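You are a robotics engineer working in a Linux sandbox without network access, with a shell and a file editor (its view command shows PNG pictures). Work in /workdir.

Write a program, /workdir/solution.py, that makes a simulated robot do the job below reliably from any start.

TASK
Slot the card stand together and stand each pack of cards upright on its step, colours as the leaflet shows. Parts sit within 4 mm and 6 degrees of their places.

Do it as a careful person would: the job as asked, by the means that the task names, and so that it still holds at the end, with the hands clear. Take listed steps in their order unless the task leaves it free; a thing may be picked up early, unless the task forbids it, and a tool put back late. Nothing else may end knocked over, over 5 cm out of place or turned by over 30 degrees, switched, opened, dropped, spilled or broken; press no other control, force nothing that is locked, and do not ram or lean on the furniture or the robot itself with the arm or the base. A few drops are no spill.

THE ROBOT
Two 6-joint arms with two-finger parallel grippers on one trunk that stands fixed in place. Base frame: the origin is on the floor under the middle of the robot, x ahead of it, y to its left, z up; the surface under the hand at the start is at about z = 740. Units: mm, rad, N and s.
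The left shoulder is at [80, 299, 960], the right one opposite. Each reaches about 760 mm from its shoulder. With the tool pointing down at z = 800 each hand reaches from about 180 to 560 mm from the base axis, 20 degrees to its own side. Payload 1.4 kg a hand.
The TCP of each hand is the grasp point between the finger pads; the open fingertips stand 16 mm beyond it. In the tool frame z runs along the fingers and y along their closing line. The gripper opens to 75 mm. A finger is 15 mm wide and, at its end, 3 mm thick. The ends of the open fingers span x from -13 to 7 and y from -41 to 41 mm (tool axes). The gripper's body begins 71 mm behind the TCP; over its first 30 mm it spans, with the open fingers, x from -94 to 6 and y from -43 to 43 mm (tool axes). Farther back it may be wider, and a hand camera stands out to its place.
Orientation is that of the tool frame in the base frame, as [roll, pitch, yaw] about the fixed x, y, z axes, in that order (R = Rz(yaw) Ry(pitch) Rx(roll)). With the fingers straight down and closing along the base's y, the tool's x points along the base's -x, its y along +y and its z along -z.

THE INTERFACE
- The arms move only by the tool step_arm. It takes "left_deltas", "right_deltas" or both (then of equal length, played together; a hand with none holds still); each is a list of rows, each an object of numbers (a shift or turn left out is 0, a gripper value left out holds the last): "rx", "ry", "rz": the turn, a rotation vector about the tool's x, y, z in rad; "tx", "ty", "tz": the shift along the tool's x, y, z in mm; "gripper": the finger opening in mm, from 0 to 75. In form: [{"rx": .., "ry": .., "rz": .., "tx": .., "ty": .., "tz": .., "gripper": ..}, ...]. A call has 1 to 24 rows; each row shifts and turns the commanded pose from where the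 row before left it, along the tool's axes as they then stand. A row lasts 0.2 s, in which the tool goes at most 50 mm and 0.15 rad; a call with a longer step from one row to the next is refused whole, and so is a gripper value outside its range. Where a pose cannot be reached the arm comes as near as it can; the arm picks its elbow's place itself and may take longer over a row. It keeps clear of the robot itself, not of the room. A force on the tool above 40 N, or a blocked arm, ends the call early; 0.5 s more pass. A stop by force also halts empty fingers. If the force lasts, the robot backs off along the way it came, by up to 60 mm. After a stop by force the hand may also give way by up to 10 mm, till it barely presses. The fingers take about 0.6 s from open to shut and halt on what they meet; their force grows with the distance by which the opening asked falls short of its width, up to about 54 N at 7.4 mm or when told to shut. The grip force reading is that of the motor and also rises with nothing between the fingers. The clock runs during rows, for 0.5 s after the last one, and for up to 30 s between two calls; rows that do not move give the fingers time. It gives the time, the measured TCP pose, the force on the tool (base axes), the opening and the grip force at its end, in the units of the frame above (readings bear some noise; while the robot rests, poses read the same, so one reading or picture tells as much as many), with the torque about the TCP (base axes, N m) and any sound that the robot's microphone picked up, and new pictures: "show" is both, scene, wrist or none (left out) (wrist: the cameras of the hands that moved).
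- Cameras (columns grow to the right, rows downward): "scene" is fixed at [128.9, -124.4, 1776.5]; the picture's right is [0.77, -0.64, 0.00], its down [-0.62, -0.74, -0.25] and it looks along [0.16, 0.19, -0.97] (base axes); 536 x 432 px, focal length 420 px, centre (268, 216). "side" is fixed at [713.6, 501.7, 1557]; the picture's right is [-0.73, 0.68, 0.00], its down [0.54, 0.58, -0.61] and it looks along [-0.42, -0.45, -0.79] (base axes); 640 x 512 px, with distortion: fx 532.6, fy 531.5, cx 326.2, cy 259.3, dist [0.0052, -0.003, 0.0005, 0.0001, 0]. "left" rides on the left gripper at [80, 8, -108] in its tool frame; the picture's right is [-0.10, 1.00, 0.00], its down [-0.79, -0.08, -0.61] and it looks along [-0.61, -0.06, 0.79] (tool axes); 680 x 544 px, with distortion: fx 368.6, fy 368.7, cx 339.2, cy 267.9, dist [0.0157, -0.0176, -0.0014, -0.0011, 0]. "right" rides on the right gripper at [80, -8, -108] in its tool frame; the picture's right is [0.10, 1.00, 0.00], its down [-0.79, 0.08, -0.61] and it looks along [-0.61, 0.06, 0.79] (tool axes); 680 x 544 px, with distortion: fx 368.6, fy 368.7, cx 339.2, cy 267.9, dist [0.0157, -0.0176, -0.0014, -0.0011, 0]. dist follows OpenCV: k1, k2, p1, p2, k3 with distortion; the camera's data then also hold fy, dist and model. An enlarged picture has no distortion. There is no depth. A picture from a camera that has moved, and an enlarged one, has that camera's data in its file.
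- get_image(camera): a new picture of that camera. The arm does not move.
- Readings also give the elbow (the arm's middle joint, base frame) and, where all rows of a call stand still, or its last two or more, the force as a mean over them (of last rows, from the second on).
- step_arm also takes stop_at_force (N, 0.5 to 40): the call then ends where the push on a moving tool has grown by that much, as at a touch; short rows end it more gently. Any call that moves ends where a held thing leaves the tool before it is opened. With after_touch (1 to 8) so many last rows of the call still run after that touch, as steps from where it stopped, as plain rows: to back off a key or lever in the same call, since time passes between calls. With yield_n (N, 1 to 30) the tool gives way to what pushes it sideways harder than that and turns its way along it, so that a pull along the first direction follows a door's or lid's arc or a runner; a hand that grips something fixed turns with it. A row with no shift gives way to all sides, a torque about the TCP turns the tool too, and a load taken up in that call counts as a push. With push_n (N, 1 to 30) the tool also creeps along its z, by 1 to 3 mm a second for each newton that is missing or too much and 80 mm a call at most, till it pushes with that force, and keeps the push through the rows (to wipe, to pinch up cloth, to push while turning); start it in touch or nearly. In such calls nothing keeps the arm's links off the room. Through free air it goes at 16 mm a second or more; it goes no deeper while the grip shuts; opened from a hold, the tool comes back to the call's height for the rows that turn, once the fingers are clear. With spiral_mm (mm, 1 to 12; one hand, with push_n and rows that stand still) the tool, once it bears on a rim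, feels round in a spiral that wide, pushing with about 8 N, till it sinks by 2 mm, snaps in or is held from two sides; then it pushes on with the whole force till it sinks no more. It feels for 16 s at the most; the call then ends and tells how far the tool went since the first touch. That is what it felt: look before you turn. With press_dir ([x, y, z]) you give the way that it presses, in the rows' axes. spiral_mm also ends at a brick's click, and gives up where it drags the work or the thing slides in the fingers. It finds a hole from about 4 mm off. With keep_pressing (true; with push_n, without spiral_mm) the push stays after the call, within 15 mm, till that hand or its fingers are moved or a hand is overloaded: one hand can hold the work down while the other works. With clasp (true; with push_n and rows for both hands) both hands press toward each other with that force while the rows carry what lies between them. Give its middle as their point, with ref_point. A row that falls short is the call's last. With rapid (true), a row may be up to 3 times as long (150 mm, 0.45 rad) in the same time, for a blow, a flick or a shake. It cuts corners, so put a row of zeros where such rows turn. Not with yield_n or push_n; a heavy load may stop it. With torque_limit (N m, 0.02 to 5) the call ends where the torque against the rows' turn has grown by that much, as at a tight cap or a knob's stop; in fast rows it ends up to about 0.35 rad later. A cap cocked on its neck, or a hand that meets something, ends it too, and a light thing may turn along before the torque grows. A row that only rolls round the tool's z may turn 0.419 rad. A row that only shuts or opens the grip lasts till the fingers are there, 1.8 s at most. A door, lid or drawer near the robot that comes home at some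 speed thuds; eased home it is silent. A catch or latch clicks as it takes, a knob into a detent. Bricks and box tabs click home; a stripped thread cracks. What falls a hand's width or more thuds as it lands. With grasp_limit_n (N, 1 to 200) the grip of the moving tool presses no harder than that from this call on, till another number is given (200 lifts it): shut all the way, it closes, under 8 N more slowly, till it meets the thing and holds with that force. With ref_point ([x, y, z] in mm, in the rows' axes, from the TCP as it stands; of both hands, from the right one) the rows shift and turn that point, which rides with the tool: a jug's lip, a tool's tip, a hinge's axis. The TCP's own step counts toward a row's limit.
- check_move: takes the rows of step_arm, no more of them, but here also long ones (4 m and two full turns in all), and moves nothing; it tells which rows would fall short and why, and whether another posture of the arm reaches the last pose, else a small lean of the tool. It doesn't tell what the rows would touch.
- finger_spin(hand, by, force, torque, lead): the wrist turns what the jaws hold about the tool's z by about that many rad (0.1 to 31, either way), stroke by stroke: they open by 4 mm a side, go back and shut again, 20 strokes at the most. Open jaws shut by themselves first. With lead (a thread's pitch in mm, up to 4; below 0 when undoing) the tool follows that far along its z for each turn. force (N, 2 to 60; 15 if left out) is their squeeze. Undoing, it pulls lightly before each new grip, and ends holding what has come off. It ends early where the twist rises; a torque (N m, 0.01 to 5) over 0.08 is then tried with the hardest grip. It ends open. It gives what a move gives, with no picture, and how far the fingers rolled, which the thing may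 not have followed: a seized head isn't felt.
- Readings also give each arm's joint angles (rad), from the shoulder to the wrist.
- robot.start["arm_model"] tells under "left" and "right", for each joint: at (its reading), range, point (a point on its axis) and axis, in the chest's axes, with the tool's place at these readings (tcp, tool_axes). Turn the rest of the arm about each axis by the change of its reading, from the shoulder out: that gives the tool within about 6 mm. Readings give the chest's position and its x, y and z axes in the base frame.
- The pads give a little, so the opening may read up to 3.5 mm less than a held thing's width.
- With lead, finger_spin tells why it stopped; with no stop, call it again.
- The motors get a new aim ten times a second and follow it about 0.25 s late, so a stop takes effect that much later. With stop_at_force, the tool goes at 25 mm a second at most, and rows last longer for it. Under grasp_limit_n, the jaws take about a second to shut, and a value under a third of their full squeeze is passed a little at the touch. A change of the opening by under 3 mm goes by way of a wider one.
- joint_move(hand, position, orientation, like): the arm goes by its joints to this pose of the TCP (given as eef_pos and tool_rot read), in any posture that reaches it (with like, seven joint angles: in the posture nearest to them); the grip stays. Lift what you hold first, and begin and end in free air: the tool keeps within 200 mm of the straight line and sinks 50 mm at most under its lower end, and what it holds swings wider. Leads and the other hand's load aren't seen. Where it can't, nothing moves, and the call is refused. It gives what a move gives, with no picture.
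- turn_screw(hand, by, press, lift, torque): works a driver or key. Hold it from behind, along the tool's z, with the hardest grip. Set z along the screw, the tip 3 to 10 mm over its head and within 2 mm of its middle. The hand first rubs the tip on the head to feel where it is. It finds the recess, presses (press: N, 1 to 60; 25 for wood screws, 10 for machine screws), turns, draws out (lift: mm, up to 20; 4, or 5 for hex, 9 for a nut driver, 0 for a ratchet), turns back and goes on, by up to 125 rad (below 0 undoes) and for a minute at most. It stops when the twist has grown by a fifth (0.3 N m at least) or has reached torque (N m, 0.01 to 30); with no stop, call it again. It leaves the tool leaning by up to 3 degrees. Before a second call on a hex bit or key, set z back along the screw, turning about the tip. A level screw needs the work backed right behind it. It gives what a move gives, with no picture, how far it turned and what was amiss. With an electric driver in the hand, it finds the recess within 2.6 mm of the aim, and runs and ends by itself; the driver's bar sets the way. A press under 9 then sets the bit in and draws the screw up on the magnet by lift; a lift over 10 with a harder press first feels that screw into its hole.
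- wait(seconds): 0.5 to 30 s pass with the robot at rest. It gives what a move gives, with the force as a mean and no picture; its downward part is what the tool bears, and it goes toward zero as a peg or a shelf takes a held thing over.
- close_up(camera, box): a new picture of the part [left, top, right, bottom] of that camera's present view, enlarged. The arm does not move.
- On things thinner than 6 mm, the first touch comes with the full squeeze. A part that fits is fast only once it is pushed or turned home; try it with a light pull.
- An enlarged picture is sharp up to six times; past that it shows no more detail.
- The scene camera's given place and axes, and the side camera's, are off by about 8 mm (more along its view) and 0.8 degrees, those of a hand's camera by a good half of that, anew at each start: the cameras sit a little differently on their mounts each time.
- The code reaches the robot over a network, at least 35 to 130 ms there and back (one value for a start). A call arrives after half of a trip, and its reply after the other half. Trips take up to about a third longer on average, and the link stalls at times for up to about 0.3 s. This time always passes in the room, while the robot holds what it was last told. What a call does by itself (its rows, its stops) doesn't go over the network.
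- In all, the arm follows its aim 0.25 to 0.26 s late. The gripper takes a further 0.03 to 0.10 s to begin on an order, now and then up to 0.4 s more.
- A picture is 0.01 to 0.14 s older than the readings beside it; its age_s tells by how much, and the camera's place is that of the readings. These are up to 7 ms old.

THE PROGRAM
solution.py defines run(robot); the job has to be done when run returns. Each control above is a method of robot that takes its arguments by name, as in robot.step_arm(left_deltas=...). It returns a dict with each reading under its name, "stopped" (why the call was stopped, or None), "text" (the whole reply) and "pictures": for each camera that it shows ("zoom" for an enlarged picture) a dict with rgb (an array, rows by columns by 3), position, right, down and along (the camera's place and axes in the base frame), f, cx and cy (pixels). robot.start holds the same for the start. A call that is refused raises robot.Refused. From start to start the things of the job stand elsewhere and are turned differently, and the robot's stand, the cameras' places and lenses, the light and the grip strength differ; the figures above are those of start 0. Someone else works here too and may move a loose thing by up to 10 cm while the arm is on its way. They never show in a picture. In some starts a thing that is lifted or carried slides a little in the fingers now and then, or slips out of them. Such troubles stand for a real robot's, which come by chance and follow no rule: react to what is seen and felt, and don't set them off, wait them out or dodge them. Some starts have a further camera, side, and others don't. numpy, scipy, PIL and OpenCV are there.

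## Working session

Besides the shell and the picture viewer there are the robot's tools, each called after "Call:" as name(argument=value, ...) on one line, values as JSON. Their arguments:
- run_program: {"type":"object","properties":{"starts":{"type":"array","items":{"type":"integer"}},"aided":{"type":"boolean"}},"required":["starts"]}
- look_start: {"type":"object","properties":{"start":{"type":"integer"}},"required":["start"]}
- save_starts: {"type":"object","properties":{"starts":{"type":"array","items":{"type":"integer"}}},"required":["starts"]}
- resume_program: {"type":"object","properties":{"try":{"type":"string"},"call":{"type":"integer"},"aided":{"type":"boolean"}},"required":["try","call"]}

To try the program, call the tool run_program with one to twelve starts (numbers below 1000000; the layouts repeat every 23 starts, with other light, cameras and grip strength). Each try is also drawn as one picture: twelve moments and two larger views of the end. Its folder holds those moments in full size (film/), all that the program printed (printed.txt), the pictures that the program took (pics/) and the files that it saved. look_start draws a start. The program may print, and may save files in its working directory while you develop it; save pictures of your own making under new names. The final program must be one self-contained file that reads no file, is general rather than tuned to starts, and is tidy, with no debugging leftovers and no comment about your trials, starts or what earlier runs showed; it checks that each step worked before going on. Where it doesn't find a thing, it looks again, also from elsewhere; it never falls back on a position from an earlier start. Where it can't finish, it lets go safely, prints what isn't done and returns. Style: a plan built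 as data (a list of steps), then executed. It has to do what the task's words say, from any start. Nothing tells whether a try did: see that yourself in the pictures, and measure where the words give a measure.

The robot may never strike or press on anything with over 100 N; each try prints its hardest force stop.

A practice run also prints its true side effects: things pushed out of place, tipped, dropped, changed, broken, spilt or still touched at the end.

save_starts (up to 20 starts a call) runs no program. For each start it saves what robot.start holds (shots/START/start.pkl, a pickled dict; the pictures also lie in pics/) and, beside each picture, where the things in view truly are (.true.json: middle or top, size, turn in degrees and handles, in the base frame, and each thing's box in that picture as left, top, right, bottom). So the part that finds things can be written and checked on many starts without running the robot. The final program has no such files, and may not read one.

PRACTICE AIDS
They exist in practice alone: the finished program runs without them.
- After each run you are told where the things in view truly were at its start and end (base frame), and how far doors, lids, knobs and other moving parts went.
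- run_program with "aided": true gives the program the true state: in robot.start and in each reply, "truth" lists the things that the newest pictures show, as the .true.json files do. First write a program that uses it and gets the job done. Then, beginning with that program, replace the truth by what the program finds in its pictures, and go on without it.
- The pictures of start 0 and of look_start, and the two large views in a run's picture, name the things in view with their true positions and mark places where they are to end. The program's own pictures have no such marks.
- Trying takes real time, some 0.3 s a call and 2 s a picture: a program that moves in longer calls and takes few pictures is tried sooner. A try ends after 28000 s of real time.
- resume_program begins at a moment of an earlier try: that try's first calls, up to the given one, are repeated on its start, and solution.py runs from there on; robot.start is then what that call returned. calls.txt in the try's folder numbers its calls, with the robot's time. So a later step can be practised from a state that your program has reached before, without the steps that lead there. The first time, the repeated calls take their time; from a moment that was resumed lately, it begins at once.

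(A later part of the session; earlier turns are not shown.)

```bash
cd /workdir && cat src/c_vision.py; cat dev/x11.py; cat dev/sub.py; cat dev/build.py; cat dev/rep.py; ls; ls runs* 2>/dev/null | tail -30
```

```text
# ---------------------------------------------------------------- fitting shapes to pictures

CLEAR_MATCH, SURE_MATCH, GOOD_MATCH, FAIR_MATCH = 0.84, 0.72, 0.64, 0.48


class View:
    """An undistorted picture with the pose of its camera. Riders are bodies in the camera's frame that block it."""
    BINS = 8

    def __init__(self, picture):
        self.rgb = np.ascontiguousarray(picture["rgb"], np.uint8)
        self.focal = np.array([picture["f"], picture.get("fy", picture["f"])], float)
        self.centre = np.array([picture["cx"], picture["cy"]], float) - 0.5
        if picture.get("dist") is not None:
            lens = np.array([[self.focal[0], 0, self.centre[0]], [0, self.focal[1], self.centre[1]], [0, 0, 1]])
            self.rgb = cv2.undistort(self.rgb, lens, np.array(picture["dist"], float))
        axes = np.column_stack([picture["right"], picture["down"], picture["along"]])
        self.given = pose(Rotation.from_matrix(axes).as_matrix(), picture["position"])
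        self.pose = self.given.copy()
        self.size = np.array(self.rgb.shape[1::-1])
        self.tone = 70 * np.log(cv2.GaussianBlur(self.rgb.astype(np.float32), (0, 0), 0.6) + 25)
        self.riders = []
        self.maps = {}

    def project(self, points):
        local = carry(inverse(self.pose), points)
        return self.centre + self.focal * local[..., :2] / np.maximum(local[..., 2:], 1.0)

    def inside(self, pixels, border=4):
        return np.all((pixels > border) & (pixels < self.size - 1 - border), -1)

    def shows(self, points, bodies):
        """The indices of those points that lie in the picture and that none of the bodies hides."""
        local = carry(inverse(self.pose), points)
        keep = np.flatnonzero(self.inside(self.project(points)) & (local[:, 2] > 20))
        for body in self.riders:
            keep = keep[~body.hides(np.zeros(3), local[keep])]
        for body in bodies:
            keep = keep[~body.hides(self.pose[:3, 3], points[keep])]
        return keep

    def slopes(self, points):
        """How the points' pixels move as the points move."""
        local = carry(inverse(self.pose), points)
        slope = np.zeros((len(points), 2, 3))
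        slope[:, 0, 0], slope[:, 1, 1] = self.focal[0], self.focal[1]
        slope[:, :, 2] = -self.focal * local[:, :2] / local[:, 2:]
        return slope / local[:, 2, None, None] @ self.pose[:3, :3].T

    def read(self, image, pixels):
        flat = pixels.reshape(len(pixels), -1, 2).astype(np.float32)
        values = cv2.remap(image, flat[..., 0], flat[..., 1], cv2.INTER_LINEAR, borderMode=cv2.BORDER_REPLICATE)
        return values.reshape(*pixels.shape[:-1], 3).astype(np.float32)

    def edge_maps(self, blur):
        """For each edge direction, how near each pixel is to a clear edge that runs that way, up to 100."""
        if 0 not in self.maps:
            smooth = cv2.GaussianBlur(self.tone, (0, 0), 0.8)
            across, down = cv2.Sobel(smooth, cv2.CV_32F, 1, 0) / 8, cv2.Sobel(smooth, cv2.CV_32F, 0, 1) / 8
            uu, vv, uv = (across * across).sum(2), (down * down).sum(2), (across * down).sum(2)
            power, self.maps[0] = uu + vv + 1e-6, []
            for angle in np.linspace(0, 2 * np.pi, self.BINS, endpoint=False, dtype=np.float32):
                agreement = np.clip(((uu - vv) * np.cos(angle) + 2 * uv * np.sin(angle)) / power, 0, 1)
                self.maps[0].append(np.round(100 * power / (power + 10) * agreement ** 3).astype(np.uint8))
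        if blur not in self.maps:
            disc = cv2.getStructuringElement(cv2.MORPH_ELLIPSE, (2 * blur - 1,) * 2)
            wide = [cv2.GaussianBlur(cv2.dilate(m, disc), (0, 0), 0.6 * blur) for m in self.maps[0]]
            self.maps[blur] = np.stack([(m - 0.6 * cv2.blur(m, (8 * blur + 9,) * 2)).astype(np.int8) for m in wide])
        return self.maps[blur]


class Samples:
    """Points on those edges of some bodies that a view shows."""

    def __init__(self, view, bodies, others=(), spacing=5.0):
        eye = view.pose[:3, 3]
        points, ways, owners, printed = [], [], [], []
        for index, body in enumerate(bodies):
            edges = body.shape.edges
            sight = unit(carry(inverse(body.pose), eye) - (edges[:, 0] + edges[:, 1]) / 2)
            flat = ~edges[:, 3].any(1)
            facing = np.einsum("ekj,ej->ek", edges[:, 2:], sight).max(1) > np.where(flat, 0.3, 0.02)
            start, end = carry(body.pose, edges[:, 0]), carry(body.pose, edges[:, 1])
            length = np.minimum(np.linalg.norm(view.project(end) - view.project(start), axis=1), 900)
            count = np.where(facing & (length > 4), np.ceil((length / spacing) ** 0.9), 0).astype(int)
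            edge = np.repeat(np.arange(len(edges)), count)
            share = (np.arange(count.sum()) - np.repeat(np.cumsum(count) - count, count) + 1) / (count[edge] + 1)
            points.append(start[edge] + (end - start)[edge] * share[:, None])
            ways.append(unit(end - start)[edge])
            owners.append(np.full(len(edge), index))
            printed.append(flat[edge])
        points = np.concatenate(points)
        keep = view.shows(points, (*bodies, *others))
        self.view, self.bodies = view, bodies
        self.owner, self.printed = np.concatenate(owners)[keep], np.concatenate(printed)[keep]
        points, ways = points[keep], np.concatenate(ways)[keep]
        self.pixel = view.project(points)
        self.along = unit(view.project(points + 0.1 * ways) - self.pixel)
        self.normal = self.along[:, ::-1] * (1, -1)
        self.bins = np.round(np.arctan2(*self.normal.T[::-1]) / np.pi * View.BINS).astype(int) % View.BINS
        back = np.array([inverse(body.pose) for body in bodies])[self.owner]
        self.local = np.einsum("nij,nj->ni", back[:, :3, :3], points) + back[:, :3, 3]
        self.offset = self.strength = np.zeros((0, 4))

    def points(self):
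        frames = np.array([body.pose for body in self.bodies])[self.owner]
        return np.einsum("nij,nj->ni", frames[:, :3, :3], self.local) + frames[:, :3, 3]

    def slopes(self, plays):
        """How the samples' pixels move with the six numbers of each play."""
        points = self.points()
        slope = self.view.slopes(points)
        blocks = []
        for play in plays:
            sign = np.array([body in play.members for body in self.bodies], float) - (self.view in play.members)
            axes = play.frame[:3, :3]
            swing = np.cross(axes.T[None], (points - play.frame[:3, 3])[:, None]).transpose(0, 2, 1)
            blocks.append(np.concatenate([slope @ axes, slope @ swing], 2) * sign[self.owner, None, None] * play.sigma)
        return np.concatenate(blocks, 2)

    def seek(self, reach):
        """Find the clearest steps in colour, or light lines, across each sample, up to reach pixels from it."""
        def change(level):
            line = np.maximum(level[:, 2:-2] - np.maximum(level[:, :-4], level[:, 4:]), 0)
            return np.linalg.norm(np.where(self.printed[:, None, None], line, level[:, 3:-1] - level[:, 1:-3]), axis=2)

        if not len(self.pixel):
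            return
        steps = np.arange(-reach - 3, reach + 4)
        grid = (self.pixel[:, None, None] + steps[None, :, None, None] * self.normal[:, None, None]
                + np.array([-1.5, 0, 1.5])[None, None, :, None] * self.along[:, None, None])
        tone = self.view.read(self.view.tone, grid).mean(2)
        contrast, step = change(tone)[:, 1:-1] / 2, change(np.exp(tone / 70))
        before, here, after = step[:, :-2], step[:, 1:-1], step[:, 2:]
        strength = np.where((here > before) & (here >= after), contrast ** 3 / (contrast ** 3 + 25), 0)
        offset = steps[3:-3] + np.clip(0.5 * (before - after) / np.minimum(before - 2 * here + after, -1e-6), -1, 1)
        best = np.argsort(-strength * (1 - 0.4 * np.abs(offset) / reach), 1)[:, :4]
        self.offset, self.strength = np.take_along_axis(offset, best, 1), np.take_along_axis(strength, best, 1)

    def misses(self, width):
        """Each sample's distance in pixels to its likeliest edge, and the trust put in that edge."""
        gap = self.offset - np.sum((self.view.project(self.points()) - self.pixel) * self.normal, 1)[:, None]
        like = self.strength * np.exp(-0.5 * (gap / width) ** 2)
        total = like.sum(1) + 1e-12
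        return (like * gap).sum(1) / total, total / (total + 0.25)


class Play:
    """Bodies or views that may move as one, by about so many mm and degrees along the axes of a frame."""

    def __init__(self, members, frame, mm, degrees):
        self.members, self.frame = list(members), untwist(twist(frame))
        self.sigma = np.r_[np.broadcast_to(mm, 3), np.broadcast_to(degrees, 3) * DEG]
        self.used = np.zeros(6)
        self.doubt = self.sigma.copy()

    def move(self, amount):
        self.used += amount
        change = self.frame @ untwist(amount * self.sigma) @ inverse(self.frame)
        for member in self.members:
            member.pose = change @ member.pose


def sweep(view, bodies, places, yaws, count=4):
    """Try the bodies, as one, at every place and yaw on the table. Gives the likeliest moves, the best first."""
    home = inverse(shift(*bodies[0].pose[:2, 3]) @ rot_z(yaw_of(bodies[0].pose)))
    middle, maps, scores = places.mean(0), view.edge_maps(3), []
    offsets = ((places - middle) @ view.pose[:3, :3]).astype(np.float32)
    for yaw in yaws:
        samples = Samples(view, [Body(b.name, b.shape, shift(*middle) @ rot_z(yaw) @ home @ b.pose) for b in bodies])
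        pick = RANDOM.permutation(len(samples.pixel))[:160]
        x, y, z = carry(inverse(view.pose), samples.points()[pick]).astype(np.float32).T[:, None] + offsets.T[..., None]
        columns, rows = [np.clip(np.float32(c + 0.5) + np.float32(f) * along / z, 0, n - 1).astype(np.int32)
                         for along, c, f, n in zip((x, y), view.centre, view.focal, view.size)]
        scores.append(maps[samples.bins[pick], rows, columns].sum(1) / max(len(pick), 40))
    scores, moves = np.array(scores), []
    for _ in range(count):
        turned, placed = np.unravel_index(scores.argmax(), scores.shape)
        moves.append(shift(*places[placed]) @ rot_z(yaws[turned]) @ home)
        scores[np.ix_(np.abs(yaws - yaws[turned]) < 0.2, np.linalg.norm(places - places[placed], axis=1) < 20)] = -1
    return moves


def search(views, bodies, play, others=(), scale=1.0):
    """Move a play, by up to some multiple of its size, to where the bodies' edges best meet those in the views."""
    sets = []
    for view in views:
        samples = Samples(view, bodies, others, 7.0)
        pick = RANDOM.permutation(len(samples.pixel))[:450]
        if len(pick) > 10:
            sets.append((view, samples.pixel[pick], samples.bins[pick], scale * samples.slopes([play])[pick]))
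    if not sets:
        return
    slopes = np.concatenate([entry[3] for entry in sets]).reshape(-1, 6)
    power, axes = np.linalg.eigh(2 * slopes.T @ slopes / len(slopes))
    pixels_per_sigma = np.sqrt(np.maximum(power, 1e-9))

    def score(amounts, blur):
        total = 0
        for view, pixel, bins, slope in sets:
            at = (pixel.ravel() + 0.5 + amounts @ slope.reshape(-1, 6).T).astype(np.int32)
            total = total + view.edge_maps(blur)[bins, np.clip(at[:, 1::2], 0, view.size[1] - 1),
                                                 np.clip(at[:, ::2], 0, view.size[0] - 1)].sum(1)
        return 2 * total / len(slopes) - 0.3 * np.sum(amounts ** 2, 1)

    def distinct(amounts, scores, apart, count):
        left, chosen = amounts[np.argsort(-scores)[:600]], []
        while len(left) and len(chosen) < count:
            chosen.append(left[0])
            left = left[np.linalg.norm((left - left[0]) @ axes * pixels_per_sigma, axis=1) > apart]
        return np.array(chosen)

    blurs = [b for b in (8, 4) if b < pixels_per_sigma.max() / 3] + [2]
    amounts = np.r_[np.zeros((1, 6)), RANDOM.normal(size=(4000, 6)) * RANDOM.uniform(0.4, 1.3, (4000, 1))]
    best = distinct(amounts, score(amounts, blurs[0]), 1.5 * blurs[0], 16)
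    for blur in blurs:
        for size in (0.8, 0.6, 0.4, 0.3):
            stride = np.minimum(size * blur / pixels_per_sigma, 0.5)
            tries = best[:, None] + RANDOM.normal(size=(len(best), 40, 6)) * stride @ axes.T
            tries[:, 0] = best
            scores = score(tries.reshape(-1, 6), blur).reshape(len(best), -1)
            best, top = tries[np.arange(len(best)), scores.argmax(1)], scores.max(1)
        best = distinct(best, top, 0.7 * blur, 8)
    play.move(scale * best[0])


def fit(views, bodies, plays, others=(), widths=(2.5, 1.2, 0.7)):
    """Draw the bodies' edges onto the edges in the views. Gives each body's samples in all and those that match."""
    count = 6 * len(plays)
    for width in widths:
        sets = [Samples(view, bodies, others) for view in views]
        for samples in sets:
            samples.seek(int(2.5 * width + 2))
        slopes = np.concatenate([np.einsum("ni,nij->nj", s.normal, s.slopes(plays)) for s in sets])
        for narrowing in (1.0, 1.0, 0.85, 0.85, 0.7, 0.7):
            gap, trust = np.concatenate([samples.misses(width * narrowing) for samples in sets], 1)
            weighted = slopes.T * trust / (0.6 + 0.6 * width) ** 2
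            firmness = weighted @ slopes + np.eye(count)
            step = np.linalg.solve(firmness, weighted @ gap - np.concatenate([play.used for play in plays]))
            for play, amount in zip(plays, step.reshape(-1, 6)):
                play.move(1.3 * amount)
    for play, doubt in zip(plays, np.sqrt(np.diag(np.linalg.inv(firmness))).reshape(-1, 6)):
        play.doubt = doubt * play.sigma
    owner = np.concatenate([samples.owner for samples in sets])
    met = np.concatenate([samples.misses(0.8)[1] > 0.5 for samples in sets])
    return {body: np.array([np.sum(owner == k), np.sum(met[owner == k])]) for k, body in enumerate(bodies)}


def match(views, bodies, loose, tight=(), others=(), judged=None, least=40):
    """Search over the loose plays, then fit all plays; widen the search while the result is poor.

    Gives the share of matching edge samples for each of the judged sets of bodies, out of a least number.
    """
    movers, plays = [*views, *bodies], [*loose, *tight]
    home, results = poses(movers), []
    for scale in (1.0, 0.6, 1.6, 2.5):
        put(movers, home)
        for play in plays:
            play.used = np.zeros(6)
        for play in loose:
            sought = [body for body in bodies if body in play.members] or bodies
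            for narrowing in (1.0, 0.3):
                search(views, sought, play, [*others, *(b for b in bodies if b not in sought)], scale * narrowing)
        counts = fit(views, bodies, plays, others)
        totals = [sum(counts[body] for body in group) for group in judged or [bodies]]
        shares = [matched / max(samples, least) for samples, matched in totals]
        results.append((shares, poses(movers)))
        if min(shares) > SURE_MATCH:
            break
    shares, frames = max(results, key=lambda result: sum(result[0]))
    put(movers, frames)
    shot(views, bodies, others, np.array([min(r[0]) for r in results]), np.ravel(totals))  #D
    return shares


def colour(views, points, bodies):
    """The middling colour of those points that the views show, as its difference from grey."""
    seen = [view.read(view.tone, view.project(points[shown]))
            for view in views for shown in [view.shows(points, bodies)] if len(shown)]
    tone = np.median(np.concatenate(seen), 0) if seen else np.zeros(3)
    return tone - tone.mean()

_r11 = run
def run(robot):
    global fetch, insert
    ofetch, oins, done = fetch, insert, set()
    def drop(arm, why):
        log('INJECT', why); body = arm.unload(); arm.let_go(loosened(body)); raise Slipped(body)
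    def number(bench, part): return [j[1] for j in bench.jobs[part.shape]].index(part)
    def fe(bench, arm, part, grasp):
        if number(bench, part) == {CHEEK: 0, SLAT: 2, PACK: 0}[part.shape] and part not in done:
            done.add(part)
            def glide(tool, stride): del arm.glide; arm.glide(shift(z=8) @ arm.tool()); drop(arm, 'holder')
            arm.glide = glide
        ofetch(bench, arm, part, grasp)
    def ins(bench, arm, part, seat):
        if number(bench, part) in {CHEEK: [1], SLAT: [0, 5], PACK: [1, 4]}[part.shape] and part not in done:
            done.add(part)
            def press(*a): del arm.press; drop(arm, 'seat')
            arm.press = press
        oins(bench, arm, part, seat)
    fetch, insert = fe, ins
    _r11(robot)
def sub(f,*pairs):
    f='/workdir/'+(f if '/' in f else 'src/'+f); s=open(f).read()
    for a,b in zip(pairs[::2],pairs[1::2]):
        assert s.count(a)==1,(s.count(a),a); s=s.replace(a,b)
    open(f,'w').write(s)
def cut(f,a,b,new):
    f='/workdir/'+(f if '/' in f else 'src/'+f); s=open(f).read(); i=s.index(a); j=s.index(b,i) if b else len(s)
    open(f,'w').write(s[:i]+new+s[j:])
# build.py [final | extra files...]
import sys,glob,re
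src=''.join(open(f).read() for f in sorted(glob.glob('/workdir/src/*.py')))
if sys.argv[1:]==['final']:
    src=''.join(l for l in src.splitlines(True) if not l.rstrip().endswith('#D'))
else:
    src+=open('/workdir/dev/draw.py').read()+open('/workdir/dev/dbg.py').read()+''.join(open(f).read() for f in sys.argv[1:])
    src+='''
_run = run
def run(robot):
    try: _run(Spy(robot))
    except Exception: log(traceback.format_exc()); raise
'''
compile(src,'solution.py','exec')
open('/workdir/solution.py','w').write(src); print(len(src.splitlines()),'lines')
# rep.py RUN : one line per start and the odd events
import sys,glob,re,numpy as np
def nums(l): return np.array([float(x) for x in re.findall(r'\[([^\]]*)\]',l)[1].split()])
for d in sorted(glob.glob('/workdir/runs/%s*'%sys.argv[1]),key=lambda d:int(re.findall(r'start(\d+)',d)[0])):
    if not glob.glob(d+'/log.txt'): continue
    L=[l.rstrip() for l in open(d+'/log.txt')]; T=lambda l:int(l.split()[1][:-1])
    S=[l for l in L if 'STEP' in l]; last=[l for l in L if l.startswith('[')][-1]
    sh=[nums(l).max() for l in L if ' shot ' in l]
    print(d.split('_')[-1],'steps',' '.join(str(T(b)-T(a)) for a,b in zip(S,S[1:]+[last])),'| match min %.2f p10 %.2f'%(min(sh),np.percentile(sh,10)), '' if L[-1].startswith('[') else L[-1][-70:])
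    st=''
    for l in L:
        if 'STEP' in l: st=l.split('STEP')[1][-24:]
        if not l.startswith('['): continue
        odd=any(k in l for k in('LOST','TEXT','TROUBLE','NOT DONE'))
        if 'hold moved' in l: v=nums(l); odd=np.linalg.norm(v[:3])>7.5 or np.abs(v[3:]).max()>2.5
        if 'located' in l: v=nums(l); p=np.array([float(x) for x in re.findall(r'\[([^\]]*)\]',l)[2].split()]); odd=np.linalg.norm(v/p)>2.5
        if 'TRUE move' in l: odd='base' not in st or 'tray' in l
        if odd: print('    ',st,l[:150])
dev
pics
runs
shots
solution.py
src
src_v1
src_v2
src_v3
src_v4
start0
v
027_start105
027_start107
027_start109
027_start114
027_start92
027_start93
027_start95
027_start97
027_start99
028_start102
028_start105
028_start87
028_start92
028_start97
029_start0
029_start1
029_start11
029_start12
029_start15
029_start2
029_start3
029_start4
029_start6
029_start7
029_start8
029_start9
030_start13
030_start14
030_start20
030_start4
```

```bash
cd /workdir && python3 dev/rep.py 030 | cut -c1-190; cat dev/dbg.py
```

```text
start4 steps 41 0 130 103 82 76 72 119 73 71 81 109 118 77 858 | match min 0.25 p10 0.61 
      slot in cheek 1 [96 199s 113s] TROUBLE the cheek slipped out of the fingers
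      slot in cheek 2 [157 331s 209s] TROUBLE the cheek slipped out of the fingers
      slot in cheek 2 [159 337s 212s] TRUE move card stand base [410.  -2. 750. -89.] [433.  27. 749. -70.]
      slot in cheek 2 [162 340s 216s] TROUBLE the base is not where it should be
      slot in slat 1 [202 419s 268s] TROUBLE the slat slipped out of the fingers
      slot in slat 3 [257 532s 339s] TROUBLE the slat slipped out of the fingers
      slot in slat 6 [394 830s 537s] TROUBLE the slat slipped out of the fingers
     stand its pack on step 1 [417 877s 565s] TROUBLE the pack slipped out of the fingers
     stand its pack on step 2 [453 965s 629s]    located right moved [ 4.26 11.17  6.72 -1.02  0.11  1.23] prior [7.1  5.54 5.4  0.99 1.18 1.45] [0.94 0.97]
     stand its pack on step 2 [457 977s 635s]    located right moved [-4.35  0.18 -2.57  1.05  0.   -1.33] prior [3.81 3.55 3.57 0.63 0.62 0.72] [0.85 0.98]
     stand its pack on step 2 [487 1055s 690s] TROUBLE the pack slipped out of the fingers
     stand its pack on step 4 [615 1498s 1057s] TROUBLE the pack or the stand is not seen where it should be
     stand its pack on step 4 [633 1571s 1114s] TROUBLE the base is not where it should be
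     stand its pack on step 4 [644 1596s 1137s]    hold moved [ -5.01   4.03 -20.42   3.41   1.63  -0.72] base [456.62  15.23] 20.45
     stand its pack on step 4 [698 1853s 1301s]    TEXT ['right hand out of reach, approached as far as the arm can: row 20 (row 20: joint 4 at its end (1 is at the shoulder); shor
     stand its pack on step 4 [698 1853s 1301s] TROUBLE the right arm did not get there: out of reach
     stand its pack on step 4 [702 1857s 1307s]    hold moved [-2.73 -2.6  -9.99  0.27  1.97 -0.15] base [458.41  15.3 ] 20.56
     stand its pack on step 4 [703 1862s 1309s]    TEXT ['right hand out of reach, approached as far as the arm can: row 14 (row 14: joint 4 at its end (1 is at the shoulder); shor
     stand its pack on step 4 [703 1862s 1309s] TROUBLE the right arm did not get there: out of reach
     stand its pack on step 4 [706 1865s 1313s]    TEXT ['right hand out of reach, approached as far as the arm can: row 2 (row 2: joint 4 at its end (1 is at the shoulder); short 
     stand its pack on step 4 [706 1865s 1313s] TROUBLE the right arm did not get there: out of reach
     stand its pack on step 4 [711 1874s 1321s]    TEXT ['right hand out of reach, approached as far as the arm can: row 14 (row 14: joint 4 at its end (1 is at the shoulder); shor
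     stand its pack on step 4 [711 1874s 1321s] TROUBLE the right arm did not get there: out of reach
     stand its pack on step 4 [712 1876s 1322s]    TEXT ['right hand out of reach, approached as far as the arm can: row 4 (row 4: joint 4 at its end (1 is at the shoulder); short 
     stand its pack on step 4 [712 1876s 1322s] TROUBLE the right arm did not get there: out of reach
     stand its pack on step 4 [714 1878s 1324s]    TEXT ['right hand out of reach, approached as far as the arm can: row 2 (row 2: joint 4 at its end (1 is at the shoulder); short 
     stand its pack on step 4 [714 1878s 1324s] TROUBLE the right arm did not get there: out of reach
     stand its pack on step 4 [748 2010s 1393s] NOT DONE the right arm did not get there: out of reach
start13 steps 39 0 58 123 76 78 86 107 71 77 80 111 276 | match min 0.21 p10 0.79 
      slot in cheek 1 [72 126s 80s] TROUBLE the cheek slipped out of the fingers
      slot in cheek 2 [139 270s 191s] TROUBLE the cheek slipped out of the fingers
      slot in cheek 2 [141 277s 194s] TRUE move card stand base [405. -72. 749. -90.] [424. -52. 749. -76.]
      slot in cheek 2 [144 280s 198s] TROUBLE the base is not where it should be
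      slot in slat 1 [170 329s 231s]    hold moved [ 0.44 -1.09 -9.04 -1.68  0.02  0.48] base [424.97 -43.6 ] 14.42
      slot in slat 1 [185 361s 252s] TROUBLE the slat slipped out of the fingers
      slot in slat 3 [244 487s 330s] TROUBLE the slat slipped out of the fingers
      slot in slat 6 [380 776s 525s] TROUBLE the slat slipped out of the fingers
     stand its pack on step 1 [404 823s 554s] TROUBLE the pack slipped out of the fingers
     stand its pack on step 2 [467 974s 662s] TROUBLE the pack slipped out of the fingers
     stand its pack on step 2 [473 992s 675s] TROUBLE the pack is not where it should be
     stand its pack on step 2 [482 1019s 693s] TROUBLE the pack is not where it should be
     stand its pack on step 2 [488 1035s 705s] TROUBLE the pack is not where it should be
     stand its pack on step 2 [520 1123s 801s]    hold moved [ 1.84 -0.51  8.64 -1.45 -0.9  -0.03] base [424.84 -39.35] 14.0
     stand its pack on step 2 [523 1132s 814s]    TEXT ['stops so far: 1, the hardest at 40 N', 'stopped in row 6 (right hand): the force on the tool passed its limit at 40 N (the 
     stand its pack on step 2 [523 1132s 814s] TROUBLE the right arm did not get there: stopped in row 6 (right hand): the force on the tool passed its limit at 40 N (the readings 
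     stand its pack on step 2 [524 1133s 815s]    TEXT ['stops so far: 1, the hardest at 40 N']
     stand its pack on step 2 [526 1136s 820s]    TEXT ['stops so far: 1, the hardest at 40 N']
     stand its pack on step 2 [527 1136s 821s]    hold moved [ 0.93  2.35  2.52 -3.17 -0.4   0.23] base [425.34 -42.05] 14.22
     stand its pack on step 2 [528 1139s 824s]    TEXT ['stops so far: 2, the hardest at 40 N', 'stopped in row 9 (right hand): the force on the tool passed its limit at 40 N (the 
     stand its pack on step 2 [528 1139s 824s] TROUBLE the right arm did not get there: stopped in row 9 (right hand): the force on the tool passed its limit at 40 N (the readings 
     stand its pack on step 2 [529 1143s 830s]    TEXT ['stops so far: 2, the hardest at 40 N']
     stand its pack on step 2 [530 1148s 834s]    TEXT ['stops so far: 2, the hardest at 40 N']
     stand its pack on step 2 [531 1149s 835s]    TEXT ['stops so far: 3, the hardest at 41 N', 'stopped in row 3 (right hand): the force on the tool passed its limit at 41 N (the 
     stand its pack on step 2 [531 1149s 835s] TROUBLE the right arm did not get there: stopped in row 3 (right hand): the force on the tool passed its limit at 41 N (the readings 
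     stand its pack on step 2 [532 1155s 839s]    TEXT ['stops so far: 3, the hardest at 41 N']
     stand its pack on step 2 [533 1158s 841s]    TEXT ['stops so far: 3, the hardest at 41 N']
     stand its pack on step 2 [534 1160s 843s]    TEXT ['stops so far: 3, the hardest at 41 N']
     stand its pack on step 2 [535 1161s 844s]    TEXT ['stops so far: 3, the hardest at 41 N']
     stand its pack on step 2 [536 1162s 845s]    TEXT ['stops so far: 3, the hardest at 41 N']
     stand its pack on step 2 [537 1163s 845s]    TEXT ['right hand out of reach, approached as far as the arm can: row 2 (row 2: joint 6 at its end (1 is at the shoulder); short b
     stand its pack on step 2 [537 1163s 845s] TROUBLE the right arm did not get there: out of reach
     stand its pack on step 2 [538 1168s 849s]    TEXT ['stops so far: 4, the hardest at 41 N', 'stopped in row 19 (right hand): the arm was blocked; the commanded pose is now the 
     stand its pack on step 2 [538 1168s 849s] TROUBLE the right arm did not get there: stopped in row 19 (right hand): the arm was blocked; the commanded pose is now the measured 
     stand its pack on step 2 [539 1169s 849s]    TEXT ['right hand out of reach, approached as far as the arm can: row 2 (row 2: joint 6 at its end (1 is at the shoulder); short b
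     stand its pack on step 2 [539 1169s 849s] TROUBLE the right arm did not get there: out of reach
     stand its pack on step 2 [540 1174s 853s]    TEXT ['right hand out of reach, approached as far as the arm can: row 22 (row 22: joint 6 at its end (1 is at the shoulder); short
     stand its pack on step 2 [540 1174s 853s] TROUBLE the right arm did not get there: out of reach
     stand its pack on step 2 [541 1179s 857s]    TEXT ['stops so far: 4, the hardest at 41 N']
     stand its pack on step 2 [542 1182s 859s]    TEXT ['stops so far: 5, the hardest at 41 N', 'stopped in row 12 (right hand): the arm was blocked; the commanded pose is now the 
     stand its pack on step 2 [542 1182s 859s] TROUBLE the right arm did not get there: stopped in row 12 (right hand): the arm was blocked; the commanded pose is now the measured 
     stand its pack on step 2 [542 1182s 859s] NOT DONE the right arm did not get there: stopped in row 9 (right hand): the force on the tool passed its limit at 40 N (the readings
start14 steps 39 0 51 93 75 76 71 114 71 97 76 107 175 | match min 0.19 p10 0.74 
      slot in cheek 1 [68 116s 75s] TROUBLE the cheek slipped out of the fingers
      slot in cheek 2 [124 233s 156s] TROUBLE the cheek slipped out of the fingers
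      slot in cheek 2 [126 240s 160s] TRUE move card stand base [356.   3. 750. -90.] [389.  51. 749. -60.]
      slot in cheek 2 [129 243s 164s] TROUBLE the base is not where it should be
      slot in slat 1 [168 319s 215s] TROUBLE the slat slipped out of the fingers
      slot in slat 3 [223 433s 288s] TROUBLE the slat slipped out of the fingers
      slot in slat 3 [228 443s 294s] TROUBLE the slat has slipped out and is neither in its holder nor in its seat
      slot in slat 3 [245 482s 317s]    hold moved [ 7.29 -1.06 -8.05 -1.82 -1.63 -0.07] base [400.43  46.76] 30.13
      slot in slat 6 [358 719s 484s]    hold moved [  1.05  -0.34 -13.25  -0.23  -0.17   0.03] base [399.29  44.24] 29.69
      slot in slat 6 [372 746s 505s] TROUBLE the slat slipped out of the fingers
     stand its pack on step 1 [395 791s 530s] TROUBLE the pack slipped out of the fingers
     stand its pack on step 1 [413 835s 559s]    hold moved [ 1.56 -0.19 -7.45  0.3  -0.31 -0.11] base [400.44  44.41] 30.16
     stand its pack on step 2 [457 939s 637s] TROUBLE the pack slipped out of the fingers
     stand its pack on step 2 [475 984s 674s] TROUBLE the fingers missed the pack
     stand its pack on step 2 [491 1018s 716s] TROUBLE the fingers missed the pack
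     stand its pack on step 2 [497 1030s 735s] TROUBLE the base is not where it should be
     stand its pack on step 2 [500 1038s 744s]    TEXT ['right hand out of reach, approached as far as the arm can: row 6 (row 6: the arm would meet the other arm; short by 10.0 mm
     stand its pack on step 2 [500 1038s 744s] TROUBLE the right arm did not get there: out of reach
     stand its pack on step 2 [501 1039s 746s]    TEXT ['right hand out of reach, approached as far as the arm can: row 2 (row 2: the arm would meet the other arm; short by 9.0 mm 
     stand its pack on step 2 [501 1039s 746s] TROUBLE the right arm did not get there: out of reach
     stand its pack on step 2 [502 1040s 747s]    TEXT ['right hand out of reach, approached as far as the arm can: row 2 (row 2: joint 4 at its end (1 is at the shoulder); short b
     stand its pack on step 2 [502 1040s 747s] TROUBLE the right arm did not get there: out of reach
     stand its pack on step 2 [503 1041s 749s]    TEXT ['right hand out of reach, approached as far as the arm can: row 2 (row 2: the arm would meet the other arm; short by 12.0 mm
     stand its pack on step 2 [503 1041s 749s] TROUBLE the right arm did not get there: out of reach
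     stand its pack on step 2 [504 1042s 750s]    TEXT ['right hand out of reach, approached as far as the arm can: row 2 (row 2: the arm would meet the other arm; short by 9.0 mm 
     stand its pack on step 2 [504 1042s 750s] TROUBLE the right arm did not get there: out of reach
     stand its pack on step 2 [505 1043s 752s]    TEXT ['right hand out of reach, approached as far as the arm can: row 2 (row 2: the arm would meet the other arm; short by 8.0 mm 
     stand its pack on step 2 [505 1043s 752s] TROUBLE the right arm did not get there: out of reach
     stand its pack on step 2 [506 1044s 753s]    TEXT ['right hand out of reach, approached as far as the arm can: row 2 (row 2: joint 4 at its end (1 is at the shoulder); short b
     stand its pack on step 2 [506 1044s 753s] TROUBLE the right arm did not get there: out of reach
     stand its pack on step 2 [507 1045s 755s]    TEXT ['right hand out of reach, approached as far as the arm can: row 2 (row 2: the arm would meet the other arm; short by 14.0 mm
     stand its pack on step 2 [507 1045s 755s] TROUBLE the right arm did not get there: out of reach
     stand its pack on step 2 [507 1045s 755s] NOT DONE the right arm did not get there: out of reach
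start20 steps 37 0 138 138 101 236 | match min 0.24 p10 0.68 
      slot in cheek 1 [96 203s 119s] TROUBLE the cheek slipped out of the fingers
      slot in cheek 2 [180 390s 262s] TROUBLE the cheek slipped out of the fingers
      slot in cheek 2 [182 397s 265s] TRUE move card stand base [355.  -1. 749. -89.] [379.  30. 749. -69.]
      slot in cheek 2 [185 400s 269s] TROUBLE the base is not where it should be
      slot in slat 1 [224 473s 318s] TROUBLE the slat slipped out of the fingers
      slot in slat 1 [256 556s 384s]    hold moved [ 1.93 -0.42  9.95  2.97 -0.08  0.04] base [393.96  15.  ] 20.36
      slot in slat 1 [263 577s 406s]    hold moved [ 0.29  0.28 14.01  3.18  0.06  0.01] base [394.03  14.14] 20.33
      slot in slat 1 [264 580s 409s]    TEXT ['stops so far: 1, the hardest at 42 N', 'stopped in row 10 (left hand): the force on the tool passed its limit at 42 N (the r
      slot in slat 1 [264 580s 409s] TROUBLE the left arm did not get there: stopped in row 10 (left hand): the force on the tool passed its limit at 42 N (the readings ar
      slot in slat 1 [265 581s 410s]    TEXT ['stops so far: 1, the hardest at 42 N']
      slot in slat 1 [266 581s 412s] TROUBLE the base is not where it should be
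      slot in slat 1 [267 587s 417s] TRUE move card stand base [379.  30. 749. -69.] [390.  42. 749. -79.]
      slot in slat 1 [267 587s 417s]    TEXT ['left hand out of reach, approached as far as the arm can: row 18 (row 18: joint 4 at its end (1 is at the shoulder); short b
      slot in slat 1 [267 587s 417s] TROUBLE the left arm did not get there: out of reach
      slot in slat 1 [268 588s 417s]    TEXT ['stops so far: 1, the hardest at 42 N']
      slot in slat 1 [269 588s 419s] TROUBLE the base is not where it should be
      slot in slat 1 [270 590s 421s]    TEXT ['left hand out of reach, approached as far as the arm can: row 2 (row 2: joint 4 at its end (1 is at the shoulder); short by 
      slot in slat 1 [270 590s 421s] TROUBLE the left arm did not get there: out of reach
      slot in slat 1 [271 594s 423s]    TEXT ['stops so far: 1, the hardest at 42 N']
      slot in slat 1 [272 600s 426s]    TEXT ['stops so far: 1, the hardest at 42 N']
      slot in slat 1 [273 604s 429s]    TEXT ['stops so far: 1, the hardest at 42 N']
      slot in slat 1 [274 610s 432s]    TEXT ['stops so far: 1, the hardest at 42 N']
      slot in slat 1 [275 615s 435s]    TEXT ['stops so far: 1, the hardest at 42 N']
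      slot in slat 1 [276 617s 436s]    TEXT ['stops so far: 1, the hardest at 42 N']
      slot in slat 1 [277 621s 439s]    TEXT ['stops so far: 1, the hardest at 42 N']
      slot in slat 1 [278 626s 443s]    TEXT ['stops so far: 1, the hardest at 42 N']
      slot in slat 1 [279 628s 444s]    TEXT ['stops so far: 1, the hardest at 42 N']
      slot in slat 1 [280 632s 447s]    TEXT ['stops so far: 1, the hardest at 42 N']
      slot in slat 1 [281 633s 448s]    TEXT ['stops so far: 1, the hardest at 42 N']
      slot in slat 1 [282 634s 448s]    TEXT ['stops so far: 1, the hardest at 42 N']
      slot in slat 1 [283 635s 449s]    TEXT ['stops so far: 1, the hardest at 42 N']
      slot in slat 1 [284 636s 450s]    TEXT ['stops so far: 1, the hardest at 42 N']
      slot in slat 1 [285 642s 452s]    TEXT ['stops so far: 1, the hardest at 42 N']
      slot in slat 1 [286 642s 453s]    TEXT ['stops so far: 1, the hardest at 42 N']
      slot in slat 1 [287 646s 454s]    TEXT ['stops so far: 1, the hardest at 42 N']
      slot in slat 1 [288 650s 455s]    TEXT ['stops so far: 1, the hardest at 42 N']
      slot in slat 1 [288 650s 455s] NOT DONE the left arm did not get there: out of reach


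# ---- debugging aids
import pickle, time, os, traceback
np.set_printoptions(precision=2, suppress=True, linewidth=220)
SIX = np.array([1, 1, 1, DEG, DEG, DEG])
DBG = dict(n=0, calls=0, t0=time.time(), sim=0, truth=None)
def log(*a):
    with open('log.txt', 'a') as f: print('[%d %ds %ds]' % (DBG['calls'], DBG['sim'], time.time() - DBG['t0']), *a, file=f)
def shot(views, bodies, others, *a):
    for v in views:
        DBG['n'] += 1
        os.makedirs('ov', exist_ok=True)
        cv2.imwrite('ov/%03d.jpg' % DBG['n'], overlay(v, bodies, others, k=1.5))
    log('   shot', DBG['n'], *a)
class Spy:
    def __init__(s, r): s.r = r; s.start = r.start; s.Refused = r.Refused
    def __getattr__(s, k):
        if k.startswith('__') or k == 'r': raise AttributeError(k)
        def f(**kw):
            r = getattr(s.r, k)(**kw); DBG['calls'] += 1; DBG['sim'] = r.get('time_s', DBG['sim'])
            for t in r.get('truth') or []:
                if 'centre' in t and not any(w in t['name'] for w in ('plain', 'cheek')):
                    now = np.r_[t['centre'], t.get('yaw', 0)]; was = DBG.setdefault(t['name'], now)
                    if np.abs(now - was).max() > 2.5 and ('tray' in t['name'] or 'base' in t['name']):
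                        log('TRUE move', t['name'], was, now); DBG[t['name']] = now
            odd = [l for l in r['text'].split('\n') if not l.startswith(('left_', 'right_', 'chest', 'time_s', 'left joints', 'right joints'))]
            if k == 'step_arm' and odd: log('   TEXT', odd)
            return r
        return f
    def __getstate__(s): return {}
```

```bash
cd /workdir && awk '/^\[(46[0-9]|47[0-9]|48[0-9]|49[0-9]) /' runs/030_start13/log.txt | cut -c1-200
```

```text
[462 968s 657s]    shot 144 [0.94] [909 886 186 174]
[462 968s 657s]    hold moved [-1.59  0.9  -0.01  0.    0.15  0.17] base [423.74 -43.72] 14.21
[462 968s 657s]   watch [ 1.79  0.53 14.03 -0.04  0.33 -0.06] F [2.4 2.3 0.4]
[462 968s 657s] INJECT seat
[467 974s 662s] TROUBLE the pack slipped out of the fingers
[468 978s 663s]    travel left via 0 checks 0 ends [57.37 60.  ] goal [ 0.66 -0.2   1.8   1.23  0.04  0.16] 32
[469 981s 665s]    viewpoint right 177 53 374 -2
[469 981s 665s]    travel right via 1 checks 20 ends [ 7.76 60.  ] goal [-0.1   0.5   1.05  1.32  0.01 -0.  ] 32
[471 986s 668s]    shot 145 [0.94] [561 525]
[471 986s 668s]    located right moved [-0.52  0.38 -0.78 -0.38  0.27 -0.34] prior [3.99 3.72 3.79 0.79 0.9  0.75] [0.94]
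[471 986s 669s]    shot 146 [0.04 0.02 0.25 0.9 ] [58 52]
[471 986s 670s]   grasp ((0, (0, 0, 75)), 1.5707963267948966, 20) slack 0.27 reach 0.08 cost 4.1 free 1.7
[471 986s 671s]    travel right via 0 checks 0 ends [60.   29.56] goal [-0.12  1.03  0.67  1.46 -0.36 -1.82] 32
[473 992s 675s]    shot 147 [0.42 0.43 0.45 0.42] [648 552  74  31]
[473 992s 675s]    located right moved [-0.44 -1.37 -0.73  0.45  0.08 -0.12] prior [3.33 3.31 3.03 0.64 0.6  0.63] [0.85 0.45]
[473 992s 675s] TROUBLE the pack is not where it should be
[473 992s 675s]    travel right via 0 checks 0 ends [31.91 60.  ] goal [-0.75 -0.23  1.81  1.19 -0.08 -0.26] 32
[476 998s 679s]    shot 148 [0.9] [992 890]
[476 998s 681s]   grasp ((0, (0, 0, 75)), 1.5707963267948966, 25) slack 0.31 reach 0.07 cost 4.3 free 1.7
[476 998s 681s]    travel right via 0 checks 0 ends [60.  22.6] goal [-0.16  1.03  0.66  1.47 -0.45 -1.85] 32
[478 1005s 686s]    shot 149 [0.47 0.49 0.47 0.49] [603 519  72  35]
[478 1005s 686s]    located right moved [ 0.37 -1.49 -0.45  0.16  0.13 -0.16] prior [3.53 3.5  3.31 0.69 0.64 0.68] [0.86 0.49]
[480 1013s 689s]    settle right 5.65 sag [  3.74  26.01 -51.77  24.28   0.85   5.14]
[481 1019s 690s]    settle right 1.98 sag [  3.68  30.11 -55.67  26.78  -0.34   5.51]
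[482 1019s 693s]    shot 150 [0.41 0.43 0.41 0.4 ] [694 572  82  33]
[482 1019s 693s]    located right moved [-0.09 -0.12  0.51 -0.09 -0.07  0.04] prior [3.12 3.05 2.73 0.56 0.54 0.59] [0.83 0.43]
[482 1019s 693s] TROUBLE the pack is not where it should be
[483 1023s 694s]    travel right via 0 checks 0 ends [28.04 60.  ] goal [-0.75 -0.23  1.81  1.19 -0.08 -0.26] 32
[486 1028s 698s]    shot 151 [0.89] [992 886]
[486 1028s 701s]   grasp ((0, (0, 0, 75)), 1.5707963267948966, 25) slack 0.31 reach 0.06 cost 4.4 free 1.8
[486 1028s 701s]    travel right via 0 checks 0 ends [60.  22.6] goal [-0.16  1.03  0.67  1.47 -0.45 -1.86] 32
[488 1035s 705s]    shot 152 [0.45 0.44 0.45 0.41] [647 542  78  32]
[488 1035s 705s]    located right moved [ 0.9  -1.69 -1.01  0.21 -0.    0.08] prior [3.14 3.06 2.74 0.57 0.55 0.59] [0.84 0.45]
[488 1035s 705s] TROUBLE the pack is not where it should be
[488 1035s 705s]    travel right via 0 checks 0 ends [28.8 60. ] goal [-0.75 -0.23  1.81  1.19 -0.08 -0.26] 32
[491 1041s 710s]    shot 153 [0.9] [992 892]
[491 1041s 712s]   grasp ((0, (0, 0, 75)), 1.5707963267948966, 25) slack 0.31 reach 0.06 cost 4.4 free 1.8
[491 1041s 712s]    travel right via 0 checks 0 ends [60.  22.6] goal [-0.16  1.03  0.66  1.47 -0.45 -1.86] 32
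[493 1049s 716s]    shot 154 [0.46 0.38 0.45 0.9 ] [676 606  80  75]
[493 1049s 716s]    located right moved [ 0.72 -1.89 -0.87  0.21  0.03  0.08] prior [3.13 3.05 2.72 0.56 0.54 0.59] [0.9  0.94]
[495 1057s 720s]    settle right 3.34 sag [  5.38  19.46 -29.09  13.78   0.94   3.36]
[496 1057s 721s]    shot 155 [0.86] [730 628  84  80]
[496 1057s 721s]    located right moved [-0.53 -0.15  1.45 -0.23  0.02 -0.1 ] prior [3.16 3.13 2.82 0.58 0.56 0.61] [0.86 0.95]
[498 1065s 724s]    settle right 2.22 sag [  4.89  20.85 -33.9   14.27  -0.65   1.86]
[499 1067s 725s]   gripped 11.4 q [-0.16  1.05  0.85  1.33 -0.44 -1.87]
```

```bash
cd /workdir && awk '/^\[(22[0-9]|23[0-5]|45[5-9]|46[0-9]|47[0-9]) /' runs/030_start14/log.txt | cut -c1-200; cat src/d_body.py
```

```text
[223 433s 288s] TROUBLE the slat slipped out of the fingers
[223 433s 288s]    travel right via 0 checks 0 ends [60. 60.] goal [-0.73 -0.26  1.84  1.22 -0.07 -0.23] 32
[224 437s 289s]    viewpoint left 175 55 380 0
[224 437s 289s]    travel left via 1 checks 21 ends [ 0. 60.] goal [-0.05 -0.12  1.82  1.2   0.03 -0.06] 32
[226 441s 292s]    shot 74 [0.77] [654 501]
[226 441s 292s]    located left moved [ 1.14 -0.7   0.31 -0.17 -0.07 -0.09] prior [3.07 2.89 2.48 0.56 0.56 0.59] [0.77]
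[226 441s 292s]    shot 75 [0.6 0.6 0.6 0.6] [87 52]
[226 441s 292s]    viewpoint left 144 51 380 0
[226 441s 292s]    travel left via 0 checks 0 ends [60. 60.] goal [-0.69 -0.03  1.53  1.33  0.01 -0.15] 32
[228 443s 294s]    shot 76 [0.88] [571 505]
[228 443s 294s]    located left moved [ 0.68 -1.06  0.67 -0.08 -0.18  0.05] prior [3.15 2.96 2.64 0.56 0.59 0.59] [0.88]
[228 443s 294s]    shot 77 [0.25 0.25 0.31 0.45] [91 41]
[228 443s 294s] TROUBLE the slat has slipped out and is neither in its holder nor in its seat
[228 443s 294s]    viewpoint left 175 55 380 0
[228 443s 294s]    travel left via 0 checks 0 ends [60. 60.] goal [-0.05 -0.12  1.82  1.2   0.03 -0.06] 32
[230 446s 296s]    shot 78 [0.76] [649 493]
[230 446s 296s]    located left moved [ 0.64 -0.81  0.15 -0.16 -0.03  0.07] prior [2.86 2.73 2.31 0.51 0.51 0.55] [0.76]
[230 446s 296s]    shot 79 [0.65 0.66 0.66 0.66] [86 57]
[230 446s 296s]   grasp ((0, (0, 0, 52)), -1.5707963267948966, 15) slack 0.61 reach 0.42 cost 0.8 free 5.5
[230 446s 297s]    travel left via 0 checks 0 ends [60.   25.09] goal [-0.06  0.36  1.8   0.95  0.3   1.54] 32
[232 450s 299s]    shot 80 [0.87] [813 706  81  78]
[232 450s 299s]    located left moved [ 0.26  0.19 -0.38 -0.03  0.16 -0.28] prior [2.8  2.82 2.26 0.5  0.51 0.57] [0.87 0.96]
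[234 457s 301s]    settle left 0.56 sag [-3.57 -1.57  4.16 -1.9   0.01  1.12]
[235 457s 302s]    shot 81 [0.83] [886 751 144 120]
[235 457s 302s]    located left moved [-0.55 -0.08  0.43  0.02 -0.16  0.26] prior [2.82 2.85 2.28 0.5  0.52 0.57] [0.85 0.83]
[457 939s 637s] TROUBLE the pack slipped out of the fingers
[458 942s 638s]    travel left via 0 checks 0 ends [53.72 60.  ] goal [ 0.78 -0.25  1.83  1.2   0.11  0.26] 32
[459 946s 639s]    viewpoint right -169 54 381 -1
[459 946s 640s]    travel right via 1 checks 6 ends [10.23 60.  ] goal [0.2  0.41 1.16 1.33 0.01 0.06] 32
[461 950s 642s]    shot 142 [0.9] [544 490]
[461 950s 642s]    located right moved [-0.33  0.53  0.73 -0.19  0.16 -0.23] prior [3.82 3.58 3.53 0.74 0.84 0.7 ] [0.9]
[461 950s 642s]    shot 143 [0.34 0.28 0.38 0.35] [93 33]
[461 950s 642s]    viewpoint right -130 46 366 -1
[461 950s 643s]    travel right via 0 checks 0 ends [60. 60.] goal [ 0.8   0.08  1.33  1.35 -0.02  0.01] 32
[463 953s 645s]    shot 144 [0.82] [573 471]
[463 953s 645s]    located right moved [-3.43 -0.01  1.62  0.03  0.8   0.16] prior [3.86 3.44 3.39 0.74 0.84 0.7 ] [0.82]
[463 953s 645s]    shot 145 [1.] [86 86]
[463 953s 645s]    viewpoint left 170 32 340 0
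[463 953s 646s]    travel left via 1 checks 55 ends [60.   18.12] goal [-1.16 -0.19  1.68  1.25 -0.48 -0.99] 32
[465 958s 649s]    shot 146 [0.79] [537 422]
[465 958s 649s]    located left moved [ 0.35  0.27  1.54 -0.31 -0.46  0.17] prior [2.96 3.11 2.43 0.54 0.56 0.7 ] [0.79]
[466 958s 650s]    shot 147 [0.74] [1037  767  210  206]
[466 958s 650s]   watch [ 3.55  1.12 -1.79 -0.01  0.04  0.32] F [1.6 1.8 2. ]
[466 958s 650s]   rests [ 1.79  2.59  0.   -0.01  0.04  0.32]
[466 958s 650s]    travel right via 1 checks 13 ends [20.26 12.82] goal [ 0.68  0.67  0.99  1.35 -0.68 -1.41] 32
[469 972s 659s]    settle right 30.44 sag [ -1.61 -35.14 -17.9   18.12 -40.76   8.58]
[471 979s 668s]    settle right 29.07 sag [ -4.65 -73.67 -38.14  31.2  -88.42  13.3 ]
[472 980s 669s]   gripped 0.2 q [ 0.68  0.63  1.2   1.13 -0.74 -1.4 ]
[475 984s 674s] TROUBLE the fingers missed the pack
[479 992s 683s]    viewpoint left 170 32 340 0
[479 992s 683s]    travel left via 0 checks 0 ends [54.86 52.92] goal [-1.16 -0.18  1.68  1.26 -0.48 -1.  ] 32


# ---------------------------------------------------------------- the arms' build
# Joints, from the shoulder out: pan, shoulder, elbow, wrist pitch, wrist yaw, roll. Side is 1 on the left, else -1.

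LOWEST = np.array([-1.5, -1.2, 0.42, -1.536, -1.536, -2.059])
HIGHEST = np.array([1.5, 1.9, 2.75, 1.536, 1.536, 2.059])
JOINT_AXES = (2, 1, 1, 1, 0, 2)
UPPER_ARM, FOREARM, ELBOW_SET, WRIST = 264.0, 245.0, 60.0, 74.0
TOOL = np.array([44.0, 0.0, 166.3])
DOWN = pose(np.diag([-1.0, 1.0, -1.0]))
LINKS = {1: Shape(box(-33, 33, -45, 45, -30, 297)),
         2: Shape(box(-88, 33, -45, 45, -33, 70), box(-88, -32, -38, 38, 70, 275)),
         3: Shape(box(-70, 35, -35, 35, -30, 104)),
         5: Shape(box(-73, -15, -29, 29, -190, -101), box(-15, 70, -10, 10, -135, -118),
                  box(64, 106, -24, 24, -140, -96))}
FIXTURES = [Body("table", Shape(box(190, 1000, -800, 800, TABLE - 100, TABLE))),
            Body("trunk", Shape(box(-80, 190, -420, 420, 800, 895), box(-65, 10, -35, 35, 895, 1600))),
            Body("bounds", Shape(box(-300, 1000, -800, -690, 700, 1600), box(-300, 1000, 690, 800, 700, 1600)))]
UNSEEN = Body("whatever stands on the table", Shape(box(330, 1000, -600, 600, TABLE, TABLE + 190)))


def shoulder(side):
    return np.array([60.0, 300.0 * side, 960.0])


def link_frames(side, joints):
    """The frame after each joint, the last moved on to the TCP. Takes one posture or an array of them."""
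    joints = np.asarray(joints, float)
    starts = (shoulder(side), (20, 0, 0), (0, 0, UPPER_ARM), (-ELBOW_SET, 0, FOREARM), (0, 0, WRIST), (0, 0, 0))
    frames = [np.eye(4)]
    for index, (axis, start) in enumerate(zip(JOINT_AXES, starts)):
        step = np.broadcast_to(shift(*start), joints.shape[:-1] + (4, 4)).copy()
        a, b, angle = (axis + 1) % 3, (axis + 2) % 3, joints[..., index]
        step[..., a, a] = step[..., b, b] = np.cos(angle)
        step[..., b, a], step[..., a, b] = np.sin(angle), -np.sin(angle)
        frames.append(frames[-1] @ step)
    return frames[1:-1] + [frames[-1] @ shift(*TOOL)]


def forward(side, joints):
    return link_frames(side, joints)[-1]


def backward(side, tool):
    """The joints that put the TCP at a pose, or at each of an array of poses. Out of reach, the elbow is straight."""
    axes = tool[..., :3, :3]
    wrist = tool[..., :3, 3] - axes @ TOOL - shoulder(side)
    pan = np.arctan2(wrist[..., 1], wrist[..., 0])
    cos, sin = np.cos(pan)[..., None], np.sin(pan)[..., None]
    outward, across = cos * axes[..., 0, :] + sin * axes[..., 1, :], cos * axes[..., 1, :] - sin * axes[..., 0, :]
    pitch = np.arctan2(outward[..., 2], axes[..., 2, 2]) % (2 * np.pi)
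    out = np.hypot(wrist[..., 0], wrist[..., 1]) - 20 - WRIST * np.sin(pitch)
    up = wrist[..., 2] - WRIST * np.cos(pitch)
    forearm = np.hypot(ELBOW_SET, FOREARM)
    bend = np.arccos(np.clip((out ** 2 + up ** 2 - UPPER_ARM ** 2 - forearm ** 2) / (2 * UPPER_ARM * forearm), -1, 1))
    lean = np.arctan2(out, up) - np.arctan2(forearm * np.sin(bend), UPPER_ARM + forearm * np.cos(bend))
    elbow = bend + np.arctan2(ELBOW_SET, FOREARM)
    return np.stack([pan, lean, elbow, pitch - lean - elbow, -np.arcsin(np.clip(across[..., 2], -1, 1)),
                     np.arctan2(across[..., 0], across[..., 1])], -1)


def jacobian(side, joints):
    """How the TCP shifts and turns, along its own axes, with each joint."""
    frames = link_frames(side, joints)
    local = inverse(frames[-1]) @ np.array(frames[:-1] + [frames[-1] @ shift(*-TOOL)])
    axes = local[np.arange(6), :3, JOINT_AXES]
    return np.c_[np.cross(local[:, :3, 3], axes), axes].T


def leeway(joints):
    """How far the joint that is nearest to its limit is from it."""
    return np.minimum(joints - LOWEST, HIGHEST - joints).min(-1)


@lru_cache(maxsize=20)
def hand_shape(opening, fingers=True):
    """The gripper in the tool's frame; its edges are those of the fingers that its own camera sees."""
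    prisms, edges = [box(-94, 6, -43, 43, -101, -68)], []
    for side in (-1, 1):
        slices = [(3.5, [(6.5, 16), (-6, 16), (-10, 8.5), (-21, -4), (6.5, -4)]),
                  (8, [(6.5, -4), (-21, -4), (-38, -23), (6.5, -23)]),
                  (15, [(6.5, -23), (-38, -23), (-55, -42), (6.5, -42)]),
                  (22, [(6.5, -42), (-55, -42), (-92, -62), (-92, -75), (6.5, -75)])]
        for thickness, outline in slices if fingers else ():
            prisms.append(Prism(1, *sorted(side * (opening / 2 + np.array([0, thickness]))), outline))
        for ends in (((-10, -0.4, 8.5), (-38, 1.0, -23.4)), ((6.5, 2.86, 10), (6.5, 5.34, -4)),
                     ((6.5, 7.22, -14), (6.5, 18.93, -42))):
            edges.append([(x, side * (y + opening / 2), z) for x, y, z in ends] + [(0.6, 0, -0.8)] * 2)
    return Shape(*prisms, edges=np.array(edges))
```

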